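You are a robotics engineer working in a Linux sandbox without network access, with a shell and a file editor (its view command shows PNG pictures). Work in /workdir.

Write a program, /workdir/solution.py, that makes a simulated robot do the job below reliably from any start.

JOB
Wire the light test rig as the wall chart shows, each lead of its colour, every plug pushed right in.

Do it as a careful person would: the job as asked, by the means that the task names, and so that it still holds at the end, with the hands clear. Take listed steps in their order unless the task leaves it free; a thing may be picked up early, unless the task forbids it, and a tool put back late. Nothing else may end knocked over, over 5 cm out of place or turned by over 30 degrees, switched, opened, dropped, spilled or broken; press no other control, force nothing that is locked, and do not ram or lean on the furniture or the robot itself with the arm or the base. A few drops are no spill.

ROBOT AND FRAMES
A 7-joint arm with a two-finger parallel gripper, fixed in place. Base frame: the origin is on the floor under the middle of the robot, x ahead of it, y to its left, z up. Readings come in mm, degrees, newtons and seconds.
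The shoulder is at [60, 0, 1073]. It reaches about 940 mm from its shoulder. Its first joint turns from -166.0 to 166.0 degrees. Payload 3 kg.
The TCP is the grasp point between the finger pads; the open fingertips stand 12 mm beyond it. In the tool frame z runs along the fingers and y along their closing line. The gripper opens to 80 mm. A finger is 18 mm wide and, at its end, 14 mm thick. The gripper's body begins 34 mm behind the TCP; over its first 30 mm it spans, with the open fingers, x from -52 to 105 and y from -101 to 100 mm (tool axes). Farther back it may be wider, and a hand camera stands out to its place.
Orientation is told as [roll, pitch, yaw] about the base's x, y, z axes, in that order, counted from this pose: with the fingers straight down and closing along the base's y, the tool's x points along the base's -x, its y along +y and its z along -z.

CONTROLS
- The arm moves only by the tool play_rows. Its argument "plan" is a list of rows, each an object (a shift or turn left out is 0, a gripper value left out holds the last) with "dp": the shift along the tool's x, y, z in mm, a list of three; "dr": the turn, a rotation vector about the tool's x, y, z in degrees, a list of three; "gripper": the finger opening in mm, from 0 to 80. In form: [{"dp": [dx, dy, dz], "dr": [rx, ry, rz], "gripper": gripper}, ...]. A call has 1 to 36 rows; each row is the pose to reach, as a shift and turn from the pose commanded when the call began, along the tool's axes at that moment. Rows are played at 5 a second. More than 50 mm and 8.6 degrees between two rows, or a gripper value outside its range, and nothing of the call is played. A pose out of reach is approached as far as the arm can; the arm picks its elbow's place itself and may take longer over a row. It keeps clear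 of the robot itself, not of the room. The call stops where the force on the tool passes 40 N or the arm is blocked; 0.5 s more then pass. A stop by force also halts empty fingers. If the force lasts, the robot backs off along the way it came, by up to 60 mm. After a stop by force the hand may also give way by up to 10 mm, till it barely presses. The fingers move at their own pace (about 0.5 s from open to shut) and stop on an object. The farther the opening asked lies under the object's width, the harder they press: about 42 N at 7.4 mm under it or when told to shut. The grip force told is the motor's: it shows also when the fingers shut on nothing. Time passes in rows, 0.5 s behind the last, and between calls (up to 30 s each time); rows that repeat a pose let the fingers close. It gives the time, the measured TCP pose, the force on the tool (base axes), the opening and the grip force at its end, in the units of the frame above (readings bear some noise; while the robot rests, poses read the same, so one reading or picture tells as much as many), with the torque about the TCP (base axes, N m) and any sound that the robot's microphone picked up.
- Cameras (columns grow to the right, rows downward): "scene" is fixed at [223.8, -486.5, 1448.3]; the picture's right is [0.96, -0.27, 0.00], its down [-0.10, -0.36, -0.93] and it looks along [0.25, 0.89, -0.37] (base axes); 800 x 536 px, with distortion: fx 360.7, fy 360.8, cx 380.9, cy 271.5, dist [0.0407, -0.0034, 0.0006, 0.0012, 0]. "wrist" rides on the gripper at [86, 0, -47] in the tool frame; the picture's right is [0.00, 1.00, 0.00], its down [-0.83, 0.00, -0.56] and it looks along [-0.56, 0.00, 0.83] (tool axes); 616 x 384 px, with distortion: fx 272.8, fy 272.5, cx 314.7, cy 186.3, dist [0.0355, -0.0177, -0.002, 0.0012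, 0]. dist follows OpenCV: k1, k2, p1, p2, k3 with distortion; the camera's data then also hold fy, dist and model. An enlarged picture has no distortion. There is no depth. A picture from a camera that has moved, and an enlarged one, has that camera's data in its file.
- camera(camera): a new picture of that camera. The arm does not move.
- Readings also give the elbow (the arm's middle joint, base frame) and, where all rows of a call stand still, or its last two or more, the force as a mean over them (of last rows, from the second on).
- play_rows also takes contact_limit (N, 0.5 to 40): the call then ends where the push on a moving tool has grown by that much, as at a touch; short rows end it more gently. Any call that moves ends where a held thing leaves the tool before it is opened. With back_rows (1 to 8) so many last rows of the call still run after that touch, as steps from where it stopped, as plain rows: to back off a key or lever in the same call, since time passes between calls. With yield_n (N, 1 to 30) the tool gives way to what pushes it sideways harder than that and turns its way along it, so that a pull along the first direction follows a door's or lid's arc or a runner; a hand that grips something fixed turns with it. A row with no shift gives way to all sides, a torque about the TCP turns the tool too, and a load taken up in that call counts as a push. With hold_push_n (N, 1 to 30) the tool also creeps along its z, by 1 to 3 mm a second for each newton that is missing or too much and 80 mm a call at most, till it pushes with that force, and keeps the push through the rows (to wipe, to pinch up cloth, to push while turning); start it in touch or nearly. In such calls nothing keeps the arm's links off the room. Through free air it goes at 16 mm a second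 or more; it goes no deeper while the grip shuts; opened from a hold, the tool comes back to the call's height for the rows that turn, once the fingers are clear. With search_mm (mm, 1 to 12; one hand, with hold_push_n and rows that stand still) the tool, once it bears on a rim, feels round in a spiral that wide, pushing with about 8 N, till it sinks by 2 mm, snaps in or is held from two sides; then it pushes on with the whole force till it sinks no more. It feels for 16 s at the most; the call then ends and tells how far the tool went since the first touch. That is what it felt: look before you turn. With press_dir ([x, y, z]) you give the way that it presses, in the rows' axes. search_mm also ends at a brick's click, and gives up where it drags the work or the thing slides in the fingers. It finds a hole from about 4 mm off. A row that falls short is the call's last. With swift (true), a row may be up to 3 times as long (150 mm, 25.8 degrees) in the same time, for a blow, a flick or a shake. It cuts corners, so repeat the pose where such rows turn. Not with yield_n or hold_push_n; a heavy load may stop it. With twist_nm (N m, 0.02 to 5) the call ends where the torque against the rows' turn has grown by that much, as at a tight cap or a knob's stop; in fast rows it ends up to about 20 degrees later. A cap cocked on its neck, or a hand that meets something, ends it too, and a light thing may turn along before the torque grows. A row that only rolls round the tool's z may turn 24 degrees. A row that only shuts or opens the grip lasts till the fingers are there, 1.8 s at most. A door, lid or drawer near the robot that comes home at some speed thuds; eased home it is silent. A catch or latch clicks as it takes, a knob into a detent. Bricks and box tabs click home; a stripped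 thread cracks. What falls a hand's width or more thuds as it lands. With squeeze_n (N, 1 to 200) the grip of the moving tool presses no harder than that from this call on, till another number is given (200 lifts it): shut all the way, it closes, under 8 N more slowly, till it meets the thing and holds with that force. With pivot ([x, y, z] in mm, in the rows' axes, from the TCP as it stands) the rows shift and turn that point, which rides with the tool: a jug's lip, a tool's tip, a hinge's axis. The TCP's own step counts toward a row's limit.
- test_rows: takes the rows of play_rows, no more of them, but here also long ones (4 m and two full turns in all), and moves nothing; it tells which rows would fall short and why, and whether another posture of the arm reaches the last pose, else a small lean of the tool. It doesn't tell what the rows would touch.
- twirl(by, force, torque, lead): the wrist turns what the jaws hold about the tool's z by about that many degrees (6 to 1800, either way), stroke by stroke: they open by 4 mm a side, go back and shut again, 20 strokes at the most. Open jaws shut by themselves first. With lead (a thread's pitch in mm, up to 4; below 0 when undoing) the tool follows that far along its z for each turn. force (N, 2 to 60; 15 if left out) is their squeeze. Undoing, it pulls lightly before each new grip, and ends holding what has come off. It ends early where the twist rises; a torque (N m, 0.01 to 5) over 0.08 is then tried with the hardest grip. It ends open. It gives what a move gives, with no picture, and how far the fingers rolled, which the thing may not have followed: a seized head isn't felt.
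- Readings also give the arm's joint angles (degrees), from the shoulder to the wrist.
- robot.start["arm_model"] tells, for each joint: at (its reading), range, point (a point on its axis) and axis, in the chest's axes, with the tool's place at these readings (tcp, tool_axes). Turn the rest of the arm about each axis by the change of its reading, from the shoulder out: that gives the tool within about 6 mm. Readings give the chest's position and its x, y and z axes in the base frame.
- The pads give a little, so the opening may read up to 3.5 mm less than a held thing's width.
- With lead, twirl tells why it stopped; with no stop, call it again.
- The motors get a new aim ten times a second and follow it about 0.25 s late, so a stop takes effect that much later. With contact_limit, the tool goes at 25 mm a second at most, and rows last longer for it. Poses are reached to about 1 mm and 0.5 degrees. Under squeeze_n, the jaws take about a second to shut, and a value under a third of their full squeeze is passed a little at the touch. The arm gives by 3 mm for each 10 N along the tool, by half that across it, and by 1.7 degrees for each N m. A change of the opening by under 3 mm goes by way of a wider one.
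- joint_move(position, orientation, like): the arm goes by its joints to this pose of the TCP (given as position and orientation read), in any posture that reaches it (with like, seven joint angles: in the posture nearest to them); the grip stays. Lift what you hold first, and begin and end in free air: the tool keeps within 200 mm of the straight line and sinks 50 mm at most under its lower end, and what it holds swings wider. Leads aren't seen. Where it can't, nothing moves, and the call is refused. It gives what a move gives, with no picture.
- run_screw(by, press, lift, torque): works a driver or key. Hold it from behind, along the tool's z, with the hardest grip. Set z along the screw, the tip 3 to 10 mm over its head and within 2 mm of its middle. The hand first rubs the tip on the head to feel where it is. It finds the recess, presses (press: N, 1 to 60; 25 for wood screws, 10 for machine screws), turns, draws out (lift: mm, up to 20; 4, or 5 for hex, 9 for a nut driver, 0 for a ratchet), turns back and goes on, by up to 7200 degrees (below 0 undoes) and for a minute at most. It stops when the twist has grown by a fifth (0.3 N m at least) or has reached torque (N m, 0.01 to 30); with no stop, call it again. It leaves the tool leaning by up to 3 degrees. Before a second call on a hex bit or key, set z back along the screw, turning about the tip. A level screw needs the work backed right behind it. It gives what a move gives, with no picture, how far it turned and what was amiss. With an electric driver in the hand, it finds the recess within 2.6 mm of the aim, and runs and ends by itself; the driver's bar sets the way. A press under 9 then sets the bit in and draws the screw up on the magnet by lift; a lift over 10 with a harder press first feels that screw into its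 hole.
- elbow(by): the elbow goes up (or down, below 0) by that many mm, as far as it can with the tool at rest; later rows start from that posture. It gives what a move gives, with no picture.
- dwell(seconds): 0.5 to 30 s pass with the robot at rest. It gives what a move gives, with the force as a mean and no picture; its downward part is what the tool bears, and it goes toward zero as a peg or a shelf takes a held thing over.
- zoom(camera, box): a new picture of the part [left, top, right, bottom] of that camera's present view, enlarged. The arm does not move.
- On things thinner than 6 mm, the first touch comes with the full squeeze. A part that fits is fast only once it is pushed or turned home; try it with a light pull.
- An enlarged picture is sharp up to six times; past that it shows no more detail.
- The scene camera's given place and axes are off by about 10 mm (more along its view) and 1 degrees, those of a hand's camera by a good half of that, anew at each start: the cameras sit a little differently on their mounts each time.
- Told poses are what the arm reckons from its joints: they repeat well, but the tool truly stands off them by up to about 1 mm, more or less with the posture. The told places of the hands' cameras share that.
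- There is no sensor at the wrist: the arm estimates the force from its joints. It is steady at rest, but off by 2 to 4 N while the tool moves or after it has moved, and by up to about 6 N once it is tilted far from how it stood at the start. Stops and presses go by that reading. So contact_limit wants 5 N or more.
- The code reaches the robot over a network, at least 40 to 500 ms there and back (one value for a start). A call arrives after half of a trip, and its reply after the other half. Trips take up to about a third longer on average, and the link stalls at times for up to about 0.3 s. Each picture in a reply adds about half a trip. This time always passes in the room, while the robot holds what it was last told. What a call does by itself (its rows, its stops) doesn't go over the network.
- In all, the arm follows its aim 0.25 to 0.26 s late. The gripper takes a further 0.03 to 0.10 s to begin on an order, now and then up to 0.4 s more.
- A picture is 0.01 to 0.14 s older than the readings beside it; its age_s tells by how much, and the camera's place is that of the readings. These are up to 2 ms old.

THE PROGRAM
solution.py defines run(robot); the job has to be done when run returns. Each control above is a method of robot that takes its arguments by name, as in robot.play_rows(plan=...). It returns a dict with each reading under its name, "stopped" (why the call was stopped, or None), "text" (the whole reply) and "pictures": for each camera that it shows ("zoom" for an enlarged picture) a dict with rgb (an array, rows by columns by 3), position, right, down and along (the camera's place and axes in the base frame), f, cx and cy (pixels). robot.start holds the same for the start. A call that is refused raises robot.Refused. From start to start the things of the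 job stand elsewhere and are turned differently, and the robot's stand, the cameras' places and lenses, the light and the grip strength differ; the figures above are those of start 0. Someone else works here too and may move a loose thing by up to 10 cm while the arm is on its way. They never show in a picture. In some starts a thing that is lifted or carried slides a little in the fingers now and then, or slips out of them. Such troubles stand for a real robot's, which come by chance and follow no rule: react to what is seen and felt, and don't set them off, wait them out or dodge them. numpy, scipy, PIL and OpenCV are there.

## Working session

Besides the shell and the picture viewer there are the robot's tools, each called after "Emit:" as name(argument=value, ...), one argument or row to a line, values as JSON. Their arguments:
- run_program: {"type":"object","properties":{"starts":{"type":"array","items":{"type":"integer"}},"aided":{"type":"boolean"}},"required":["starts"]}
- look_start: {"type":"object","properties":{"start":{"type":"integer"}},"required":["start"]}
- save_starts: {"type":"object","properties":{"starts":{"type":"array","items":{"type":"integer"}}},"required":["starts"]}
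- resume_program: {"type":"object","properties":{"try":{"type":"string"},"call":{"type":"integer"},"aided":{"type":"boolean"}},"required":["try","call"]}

Start 0 reads:
clock: 0.0
position: [-41.9, 483.4, 1079.2]
orientation: [0.0, 0.0, 0.0]
ft_force: [0.0, 0.0, 0.0]
wrist_torque: [0.0, 0.0, 0.0]
gripper_width: 79.9
grip_force: 0.0
joint angles: [44.4, -16.5, 54.0, 127.7, 15.0, 63.0, 90.3]
elbow: [-17.9, 16.9, 1390.1]
chest position: [-0.1, -0.0, 1072.9]
chest axes: [[1.0, 0.0, 0.0], [0.0, 1.0, 0.0], [0.0, 0.0, 1.0]]
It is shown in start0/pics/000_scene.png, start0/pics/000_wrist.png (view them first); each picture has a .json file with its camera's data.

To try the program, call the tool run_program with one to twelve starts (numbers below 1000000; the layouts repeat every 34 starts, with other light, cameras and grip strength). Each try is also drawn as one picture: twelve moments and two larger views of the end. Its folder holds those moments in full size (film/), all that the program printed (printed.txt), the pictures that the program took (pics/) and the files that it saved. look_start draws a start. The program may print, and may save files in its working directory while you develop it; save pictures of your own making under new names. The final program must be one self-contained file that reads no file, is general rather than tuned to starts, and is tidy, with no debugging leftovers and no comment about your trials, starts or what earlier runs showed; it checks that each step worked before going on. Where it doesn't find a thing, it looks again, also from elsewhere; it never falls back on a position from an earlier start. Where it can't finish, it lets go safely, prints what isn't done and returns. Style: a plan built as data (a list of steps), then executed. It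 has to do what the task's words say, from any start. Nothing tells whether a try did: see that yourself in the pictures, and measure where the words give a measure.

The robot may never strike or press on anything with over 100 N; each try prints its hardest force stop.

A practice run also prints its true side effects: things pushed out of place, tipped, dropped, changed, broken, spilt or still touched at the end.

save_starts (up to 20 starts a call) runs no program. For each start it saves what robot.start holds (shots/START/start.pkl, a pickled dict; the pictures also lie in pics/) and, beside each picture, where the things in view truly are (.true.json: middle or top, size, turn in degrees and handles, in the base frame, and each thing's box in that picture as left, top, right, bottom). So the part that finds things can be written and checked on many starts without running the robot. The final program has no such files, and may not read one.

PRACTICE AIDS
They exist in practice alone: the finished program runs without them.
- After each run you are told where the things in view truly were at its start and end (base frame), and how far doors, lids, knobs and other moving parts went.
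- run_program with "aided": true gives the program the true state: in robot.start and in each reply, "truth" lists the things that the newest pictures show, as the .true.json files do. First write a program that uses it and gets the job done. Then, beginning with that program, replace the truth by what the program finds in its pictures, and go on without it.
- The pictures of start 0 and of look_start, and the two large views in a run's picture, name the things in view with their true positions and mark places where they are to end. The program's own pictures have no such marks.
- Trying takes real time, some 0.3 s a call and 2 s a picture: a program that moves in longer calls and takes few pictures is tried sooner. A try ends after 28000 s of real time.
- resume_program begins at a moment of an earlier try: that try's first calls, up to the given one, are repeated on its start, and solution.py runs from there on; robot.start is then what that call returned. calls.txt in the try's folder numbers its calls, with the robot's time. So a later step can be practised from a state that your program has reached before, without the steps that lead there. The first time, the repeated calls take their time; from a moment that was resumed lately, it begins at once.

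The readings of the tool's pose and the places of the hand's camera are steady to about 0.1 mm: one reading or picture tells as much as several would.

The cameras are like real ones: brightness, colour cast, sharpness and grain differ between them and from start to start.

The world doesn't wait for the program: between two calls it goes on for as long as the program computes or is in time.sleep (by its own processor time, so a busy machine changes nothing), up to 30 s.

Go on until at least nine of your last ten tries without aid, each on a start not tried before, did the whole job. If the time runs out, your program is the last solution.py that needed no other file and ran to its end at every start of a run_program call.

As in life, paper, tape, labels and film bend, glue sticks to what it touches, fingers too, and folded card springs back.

```bash
cd /workdir; ls -laR . | head -50; cat start0/pics/*.json; nproc; free -g; python3 -V
```

```text
.:
total 16
drwxr-xr-x  4 agent agent 4096 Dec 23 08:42 .
drwxr-xr-x 22 root  root  4096 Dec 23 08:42 ..
drwxr-xr-x  2 agent agent 4096 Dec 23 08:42 pics
drwxr-xr-x  3 agent agent 4096 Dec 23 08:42 start0

./pics:
total 8
drwxr-xr-x 2 agent agent 4096 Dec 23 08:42 .
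drwxr-xr-x 4 agent agent 4096 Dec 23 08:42 ..

./start0:
total 12
drwxr-xr-x 3 agent agent 4096 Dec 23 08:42 .
drwxr-xr-x 4 agent agent 4096 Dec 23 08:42 ..
drwxr-xr-x 2 agent agent 4096 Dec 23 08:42 pics

./start0/pics:
total 936
drwxr-xr-x 2 agent agent   4096 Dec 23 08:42 .
drwxr-xr-x 3 agent agent   4096 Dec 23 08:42 ..
-rw-r--r-- 1 agent agent    274 Jan  1  1970 000_scene.json
-rw-r--r-- 1 agent agent 550421 Jan  1  1970 000_scene.png
-rw-r--r-- 1 agent agent    274 Jan  1  1970 000_wrist.json
-rw-r--r-- 1 agent agent 385070 Jan  1  1970 000_wrist.png
{"position": [223.8, -486.5, 1448.3], "right": [0.9627, -0.2705, 0.0], "down": [-0.1005, -0.3578, -0.9284], "along": [0.2511, 0.8938, -0.3716], "f": 360.7, "cx": 380.9, "cy": 271.5, "fy": 360.8, "dist": [0.0407, -0.0034, 0.0006, 0.0012, 0], "model": "radial", "age_s": 0.13}{"position": [-127.5, 482.9, 1125.5], "right": [0.0003, 1.0, -0.0002], "down": [0.8274, -0.0003, 0.5616], "along": [0.5616, -0.0004, -0.8274], "f": 272.8, "cx": 314.7, "cy": 186.3, "fy": 272.5, "dist": [0.0355, -0.0177, -0.002, 0.0012, 0], "model": "radial", "age_s": 0.106}2
               total        used        free      shared  buff/cache   available
Mem:               3           0           3           0           0           3
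Swap:              0           0           0
Python 3.13.15
```

View /workdir/start0/pics/000_scene.png

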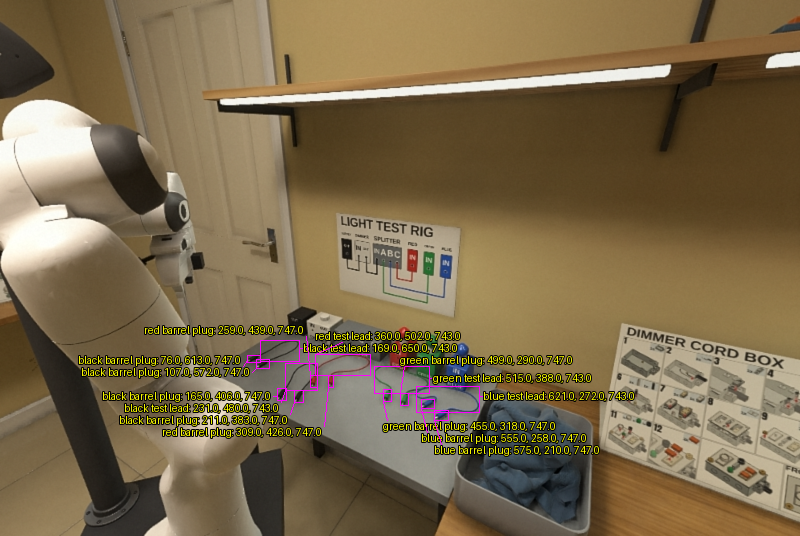

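View /workdir/start0/pics/000_wrist.png

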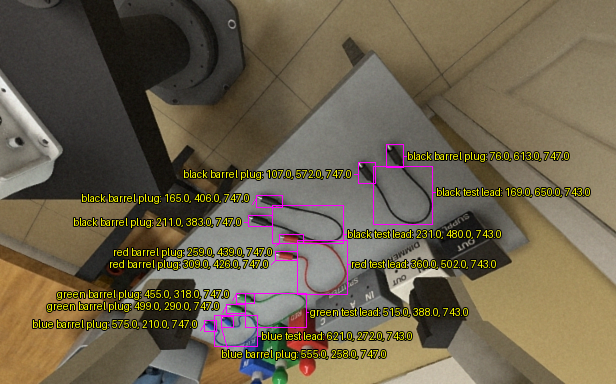

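Emit:
save_starts(
  starts=[0,1,2,3,4,5,6,7,8,9,10,11,12,13,14,15,16,17,18,19],
)

```text
shots/0: start.pkl, pics/000_scene.true.json, pics/000_wrist.true.json
shots/1: start.pkl, pics/000_scene.true.json, pics/000_wrist.true.json
shots/2: start.pkl, pics/000_scene.true.json, pics/000_wrist.true.json
shots/3: start.pkl, pics/000_scene.true.json, pics/000_wrist.true.json
shots/4: start.pkl, pics/000_scene.true.json, pics/000_wrist.true.json
shots/5: start.pkl, pics/000_scene.true.json, pics/000_wrist.true.json
shots/6: start.pkl, pics/000_scene.true.json, pics/000_wrist.true.json
shots/7: start.pkl, pics/000_scene.true.json, pics/000_wrist.true.json
shots/8: start.pkl, pics/000_scene.true.json, pics/000_wrist.true.json
shots/9: start.pkl, pics/000_scene.true.json, pics/000_wrist.true.json
shots/10: start.pkl, pics/000_scene.true.json, pics/000_wrist.true.json
shots/11: start.pkl, pics/000_scene.true.json, pics/000_wrist.true.json
shots/12: start.pkl, pics/000_scene.true.json, pics/000_wrist.true.json
shots/13: start.pkl, pics/000_scene.true.json, pics/000_wrist.true.json
shots/14: start.pkl, pics/000_scene.true.json, pics/000_wrist.true.json
shots/15: start.pkl, pics/000_scene.true.json, pics/000_wrist.true.json
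shots/16: start.pkl, pics/000_scene.true.json, pics/000_wrist.true.json
shots/17: start.pkl, pics/000_scene.true.json, pics/000_wrist.true.json
shots/18: start.pkl, pics/000_scene.true.json, pics/000_wrist.true.json
shots/19: start.pkl, pics/000_scene.true.json, pics/000_wrist.true.json
```

```bash
cd /workdir; ls -R shots/0; cat shots/0/pics/000_scene.true.json; echo; python3 -c "
import pickle
d=pickle.load(open('shots/0/start.pkl','rb'))
for k,v in d.items():
    if k=='pictures':
        for c,p in v.items(): print(c,{a:(b if a!='rgb' else b.shape) for a,b in p.items()})
    else: print(k,v)
"; pip list 2>/dev/null
```

```text
shots/0:
pics
start.pkl

shots/0/pics:
000_scene.json
000_scene.png
000_scene.true.json
000_wrist.json
000_wrist.png
000_wrist.true.json
{"time_s": 0.0, "things": [{"name": "black test lead", "centre": [169.0, 650.0, 743.0], "corners": [[125.0, 585.0, 747.0], [224.0, 665.0, 742.0], [204.0, 696.0, 742.0], [94.0, 626.0, 747.0]], "top_z": 747.0, "box": [260, 340, 299, 361]}, {"name": "black barrel plug", "centre": [76.0, 613.0, 747.0], "size": [14.0, 14.0, 48.0], "yaw": 127.0, "tilt": 90, "foot_top_z": [740.0, 754.0], "box": [247, 355, 260, 362]}, {"name": "black barrel plug", "centre": [107.0, 572.0, 747.0], "size": [14.0, 14.0, 48.0], "yaw": 127.0, "tilt": 90, "foot_top_z": [740.0, 754.0], "box": [256, 359, 269, 368]}, {"name": "black test lead", "centre": [231.0, 480.0, 743.0], "corners": [[175.0, 425.0, 747.0], [221.0, 403.0, 747.0], [272.0, 520.0, 742.0], [241.0, 538.0, 742.0]], "top_z": 747.0, "box": [285, 363, 317, 390]}, {"name": "black barrel plug", "centre": [165.0, 406.0, 747.0], "size": [14.0, 14.0, 48.0], "yaw": 154.0, "tilt": 90, "foot_top_z": [740.0, 754.0], "box": [277, 388, 286, 400]}, {"name": "black barrel plug", "centre": [211.0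, 383.0, 747.0], "size": [14.0, 14.0, 48.0], "yaw": 154.0, "tilt": 90, "foot_top_z": [740.0, 754.0], "box": [294, 390, 303, 402]}, {"name": "green test lead", "centre": [515.0, 388.0, 743.0], "corners": [[446.0, 417.0, 742.0], [511.0, 308.0, 747.0], [591.0, 350.0, 742.0], [483.0, 461.0, 742.0]], "top_z": 747.0, "box": [374, 366, 429, 393]}, {"name": "green barrel plug", "centre": [455.0, 318.0, 747.0], "size": [14.0, 14.0, 48.0], "yaw": 147.0, "tilt": 90, "foot_top_z": [740.0, 754.0], "box": [383, 389, 391, 401]}, {"name": "green barrel plug", "centre": [499.0, 290.0, 747.0], "size": [14.0, 14.0, 48.0], "yaw": 147.0, "tilt": 90, "foot_top_z": [740.0, 754.0], "box": [400, 393, 408, 405]}, {"name": "blue test lead", "centre": [621.0, 272.0, 743.0], "corners": [[653.0, 206.0, 742.0], [694.0, 233.0, 742.0], [607.0, 325.0, 742.0], [539.0, 304.0, 742.0]], "top_z": 747.0, "box": [416, 386, 479, 412]}, {"name": "blue barrel plug", "centre": [555.0, 258.0, 747.0], "size": [14.0, 14.0, 48.0], "yaw": 112.0, "tilt": 90, "foot_top_z": [740.0, 754.0], "box": [421, 399, 434, 408]}, {"name": "blue barrel plug", "centre": [575.0, 210.0, 747.0], "size": [14.0, 14.0, 48.0], "yaw": 112.0, "tilt": 90, "foot_top_z": [740.0, 754.0], "box": [434, 410, 448, 420]}, {"name": "red test lead", "centre": [360.0, 502.0, 743.0], "corners": [[264.0, 460.0, 747.0], [440.0, 484.0, 742.0], [416.0, 540.0, 742.0], [281.0, 507.0, 745.0]], "top_z": 747.0, "box": [315, 354, 370, 375]}, {"name": "red barrel plug", "centre": [259.0, 439.0, 747.0], "size": [14.0, 14.0, 48.0], "yaw": 165.0, "tilt": 90, "foot_top_z": [740.0, 754.0], "box": [310, 375, 317, 387]}, {"name": "red barrel plug", "centre": [309.0, 426.0, 747.0], "size": [14.0, 14.0, 48.0], "yaw": 165.0, "tilt": 90, "foot_top_z": [740.0, 754.0], "box": [328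, 375, 333, 387]}]}
stopped None
text clock: 0.0
position: [-41.9, 483.4, 1079.2]
orientation: [0.0, 0.0, 0.0]
ft_force: [0.0, 0.0, 0.0]
wrist_torque: [0.0, 0.0, 0.0]
gripper_width: 79.9
grip_force: 0.0
joint angles: [44.4, -16.5, 54.0, 127.7, 15.0, 63.0, 90.3]
elbow: [-17.9, 16.9, 1390.1]
chest position: [-0.1, -0.0, 1072.9]
chest axes: [[1.0, 0.0, 0.0], [0.0, 1.0, 0.0], [0.0, 0.0, 1.0]]
clock 0.0
position [-41.9, 483.4, 1079.2]
orientation [0.0, 0.0, 0.0]
ft_force [0.0, 0.0, 0.0]
wrist_torque [0.0, 0.0, 0.0]
gripper_width 79.9
grip_force 0.0
joint angles [44.4, -16.5, 54.0, 127.7, 15.0, 63.0, 90.3]
elbow [-17.9, 16.9, 1390.1]
chest position [-0.1, -0.0, 1072.9]
chest axes [[1.0, 0.0, 0.0], [0.0, 1.0, 0.0], [0.0, 0.0, 1.0]]
scene {'position': array([ 223.8, -486.5, 1448.3]), 'right': array([ 0.9627, -0.2705,  0.    ]), 'down': array([-0.1005, -0.3578, -0.9284]), 'along': array([ 0.2511,  0.8938, -0.3716]), 'f': 360.7, 'cx': 380.9, 'cy': 271.5, 'fy': 360.8, 'dist': array([ 0.0407, -0.0034,  0.0006,  0.0012,  0.    ]), 'model': 'radial', 'age_s': 0.13, 'rgb': (536, 800, 3)}
wrist {'position': array([-127.5,  482.9, 1125.5]), 'right': array([ 3.e-04,  1.e+00, -2.e-04]), 'down': array([ 8.274e-01, -3.000e-04,  5.616e-01]), 'along': array([ 5.616e-01, -4.000e-04, -8.274e-01]), 'f': 272.8, 'cx': 314.7, 'cy': 186.3, 'fy': 272.5, 'dist': array([ 0.0355, -0.0177, -0.002 ,  0.0012,  0.    ]), 'model': 'radial', 'age_s': 0.106, 'rgb': (384, 616, 3)}
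arm_model {'at': [44.43, -16.52, 54.0, 127.73, 14.96, 62.97, 90.34], 'range': [[-164.0, 164.0], [-99.0, 99.0], [-164.0, 164.0], [6.0, 174.0], [-164.0, 164.0], [-33.0, 179.0], [-209.0, 119.0]], 'point': [[60.0, 0.0, 0.0], [60.0, 0.0, 0.0], [-4.2, -62.9, 303.0], [-17.7, 17.3, 316.7], [-41.3, 395.4, 213.2], [-41.3, 395.4, 213.2], [-41.8, 483.4, 106.2]], 'axis': [[0.0, 0.0, 1.0], [-0.7001, 0.7141, 0.0], [-0.203, -0.199, 0.9587], [-0.9654, -0.1232, -0.23], [-0.0054, 0.8907, -0.4545], [-1.0, -0.0061, 0.0], [0.0, -0.0002, -1.0]], 'slides': [False, False, False, False, False, False, False], 'tcp': [-41.8, 483.4, 6.2], 'tool_axes': [[-1.0, -0.0001, 0.0], [-0.0001, 1.0, -0.0002], [0.0, -0.0002, -1.0]]}
```

Emit:
save_starts(
  starts=[20,21,22,23,24,25,26,27,28,29,30,31,32,33],
)

```text
shots/20: start.pkl, pics/000_scene.true.json, pics/000_wrist.true.json
shots/21: start.pkl, pics/000_scene.true.json, pics/000_wrist.true.json
shots/22: start.pkl, pics/000_scene.true.json, pics/000_wrist.true.json
shots/23: start.pkl, pics/000_scene.true.json, pics/000_wrist.true.json
shots/24: start.pkl, pics/000_scene.true.json, pics/000_wrist.true.json
shots/25: start.pkl, pics/000_scene.true.json, pics/000_wrist.true.json
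shots/26: start.pkl, pics/000_scene.true.json, pics/000_wrist.true.json
shots/27: start.pkl, pics/000_scene.true.json, pics/000_wrist.true.json
shots/28: start.pkl, pics/000_scene.true.json, pics/000_wrist.true.json
shots/29: start.pkl, pics/000_scene.true.json, pics/000_wrist.true.json
shots/30: start.pkl, pics/000_scene.true.json, pics/000_wrist.true.json
shots/31: start.pkl, pics/000_scene.true.json, pics/000_wrist.true.json
shots/32: start.pkl, pics/000_scene.true.json, pics/000_wrist.true.json
shots/33: start.pkl, pics/000_scene.true.json, pics/000_wrist.true.json
```

```bash
cd /workdir; mkdir -p tmp; cat > tmp/mont.py <<'E'
import pickle, numpy as np, cv2, json, collections
for grp in range(3):
    ims=[]
    for s in range(grp*12,min(34,grp*12+12)):
        d=pickle.load(open(f'shots/{s}/start.pkl','rb'))
        im=d['scene']['rgb'].copy()
        im=cv2.resize(im,(600,402),interpolation=cv2.INTER_AREA)
        cv2.putText(im,str(s),(5,25),0,0.9,(255,0,0),2)
        ims.append(im)
    while len(ims)<12: ims.append(np.zeros_like(ims[0]))
    M=np.vstack([np.hstack(ims[i*3:i*3+3]) for i in range(4)])
    cv2.imwrite(f'tmp/m{grp}.png',M[...,::-1])
for s in range(34):
    d=pickle.load(open(f'shots/{s}/start.pkl','rb'))
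    t=json.load(open(f'shots/{s}/pics/000_scene.true.json'))['things']
    c=np.array([x['centre'] for x in t if 'plug' in x['name']])
    print(s,d['position'],d['orientation'],d['chest position'],d['scene']['position'],len(t),c.mean(0).round() if len(c) else None,set(x['name'] for x in t if 'plug' not in x['name'] and 'lead' not in x['name']))
E
python3 tmp/mont.py; pip list 2>/dev/null; python3 -c "import cv2,scipy,numpy;print(cv2.__version__,scipy.__version__,numpy.__version__)"
```

```text
4.12.0 1.16.1 2.3.5Traceback (most recent call last):
  File "/workdir/tmp/mont.py", line 6, in <module>
    im=d['scene']['rgb'].copy()
       ~^^^^^^^^^
KeyError: 'scene'
```

View /workdir/tmp/m0.png

```text
The path /workdir/tmp/m0.png does not exist. Please provide a valid path.
```

```bash
cd /workdir; sed -i "s/d\['scene'\]/d['pictures']['scene']/g" tmp/mont.py; python3 tmp/mont.py
```

```text
0 [-41.9, 483.4, 1079.2] [0.0, 0.0, 0.0] [-0.1, -0.0, 1072.9] [ 223.8 -486.5 1448.3] 15 [321. 392. 747.] set()
1 [365.0, 296.5, 1061.2] [0.0, 0.0, 0.2] [-0.0, -0.1, 1073.1] [ 226.4 -492.1 1442.6] 15 [600. 116. 747.] set()
2 [397.4, 116.0, 1064.4] [0.0, 0.0, 0.0] [-0.1, 0.1, 1073.0] [  58.6  497.9 1281.6] 16 [320. 362. 747.] {'blue t-shirt'}
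3 [255.2, 407.2, 1063.1] [0.0, 0.0, 0.0] [0.1, -0.0, 1073.2] [ 404.6 -487.3 1287.1] 15 [353. 312. 747.] set()
4 [321.7, 457.9, 1072.4] [0.0, -0.1, 0.0] [0.1, 0.2, 1073.1] [ 396.7 -489.1 1444. ] 15 [362. 367. 747.] set()
5 [155.1, 511.5, 1040.7] [0.0, 0.0, -0.1] [-0.0, -0.1, 1073.0] [ 220.4  643.5 1280.2] 15 [377. 400. 747.] set()
6 [343.3, 342.5, 1091.0] [0.0, 0.0, 0.0] [-0.2, -0.0, 1072.9] [  57.5 -491.2 1446.8] 15 [608.  99. 747.] set()
7 [-5.5, 485.3, 1081.4] [0.0, 0.0, 0.0] [-0.0, -0.1, 1073.0] [ 223.4 -488.3 1445. ] 15 [333. 456. 747.] set()
8 [176.5, 436.7, 1059.9] [0.0, 0.0, -0.1] [0.1, -0.0, 1073.2] [ 392.3 -637.3 1294.2] 15 [311. 436. 747.] set()
9 [182.7, 329.1, 1024.4] [0.0, 0.0, 0.0] [0.1, -0.1, 1073.0] [  55.1  642.6 1281.7] 15 [287. 356. 747.] set()
10 [-23.4, 488.1, 1057.6] [0.0, 0.0, 0.0] [-0.1, 0.0, 1073.1] [  53.8  499.2 1439.2] 15 [355. 438. 747.] set()
11 [497.6, 222.0, 1047.7] [0.0, 0.0, 0.0] [0.0, -0.1, 1073.0] [ 398.3 -488.4 1444.3] 16 [334. 394. 747.] {'blue t-shirt'}
12 [27.6, 480.0, 1032.4] [0.1, 0.1, 0.1] [0.0, 0.1, 1073.1] [ 219.3  497.2 1439. ] 15 [350. 399. 747.] set()
13 [403.1, 62.0, 1028.5] [0.0, 0.0, 0.0] [-0.0, -0.1, 1072.9] [ 215.9 -636.9 1287.6] 15 [409. 350. 747.] set()
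14 [524.6, 51.5, 1038.7] [0.0, 0.0, 0.0] [0.0, -0.1, 1073.1] [  62.   649.6 1284.7] 16 [383. 364. 747.] {'blue t-shirt'}
15 [303.4, 449.6, 1016.9] [0.0, 0.0, -0.1] [0.2, -0.1, 1073.1] [ 394.9 -487.3 1287.4] 15 [230. 446. 747.] set()
16 [139.8, 411.0, 1089.2] [0.0, 0.0, 0.0] [0.2, 0.0, 1073.0] [ 395.7 -638.7 1444.8] 15 [295. 314. 747.] set()
17 [310.2, 465.8, 1105.4] [0.0, 0.0, 0.0] [0.0, -0.0, 1072.9] [  54.3  641.3 1282.3] 15 [257. 441. 747.] set()
18 [120.1, 420.6, 1037.4] [0.1, 0.0, 0.0] [0.2, 0.1, 1073.0] [ 403.7 -487.4 1289.1] 15 [388. 294. 747.] set()
19 [416.6, 60.5, 1008.1] [0.0, 0.0, -0.1] [-0.1, 0.2, 1073.1] [ 220.6  640.7 1281.9] 16 [372. 299. 747.] {'blue t-shirt'}
20 [37.4, 452.3, 1071.2] [0.0, 0.0, 0.0] [0.1, -0.3, 1073.0] [  51.4  642.4 1280.9] 15 [273. 347. 747.] set()
21 [370.6, 200.4, 1085.4] [0.0, 0.0, 0.0] [0.1, -0.1, 1073.0] [  60.2  647.5 1283. ] 15 [387. 429. 747.] set()
22 [70.4, 393.2, 1076.7] [0.2, 0.1, 0.0] [0.1, -0.1, 1073.1] [  50.3  645.  1439.6] 15 [283. 462. 747.] set()
23 [389.7, 289.7, 1100.2] [0.1, 0.0, -0.1] [-0.1, -0.2, 1073.1] [ 215.2 -490.  1443.7] 15 [231. 444. 747.] set()
24 [145.5, 356.9, 1021.0] [0.0, 0.0, 0.0] [-0.1, -0.0, 1073.0] [  58.1  498.7 1281.2] 15 [482. 395. 747.] set()
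25 [-87.3, 477.2, 1082.9] [0.2, 0.0, -0.1] [-0.0, 0.0, 1073.2] [ 400.6 -486.9 1446.2] 15 [305. 449. 747.] set()
26 [364.6, 424.7, 1042.2] [0.0, 0.0, 0.0] [-0.0, 0.0, 1073.1] [  55.1  494.3 1280.8] 15 [405. 428. 747.] set()
27 [261.3, 425.4, 1050.8] [0.0, 0.0, 0.0] [-0.1, -0.0, 1073.0] [ 401.7 -489.3 1443.3] 15 [345. 418. 747.] set()
28 [505.5, 79.5, 1102.3] [-0.1, 0.0, 0.1] [-0.1, -0.2, 1073.0] [ 221.   493.3 1440.3] 16 [376. 347. 747.] {'blue t-shirt'}
29 [500.3, 177.0, 1032.6] [0.0, 0.0, 0.0] [-0.0, 0.2, 1072.9] [ 223.1  498.9 1439.1] 16 [306. 442. 747.] {'blue t-shirt'}
30 [376.7, 306.1, 1059.8] [0.0, 0.0, 0.0] [0.0, -0.0, 1073.0] [ 218.9 -485.5 1289.8] 15 [378. 362. 747.] set()
31 [67.8, 509.7, 1022.4] [0.0, 0.0, 0.0] [0.1, 0.1, 1072.8] [ 397.9 -485.6 1292.8] 15 [351. 377. 747.] set()
32 [415.0, 286.1, 1054.3] [0.0, 0.0, 0.0] [0.1, -0.0, 1073.1] [ 399.3 -488.  1284.7] 15 [382. 400. 747.] set()
33 [311.4, 431.0, 1035.3] [0.1, 0.0, 0.0] [-0.2, 0.1, 1072.9] [  59.  -638.8 1289.2] 15 [613. 113. 747.] set()
```

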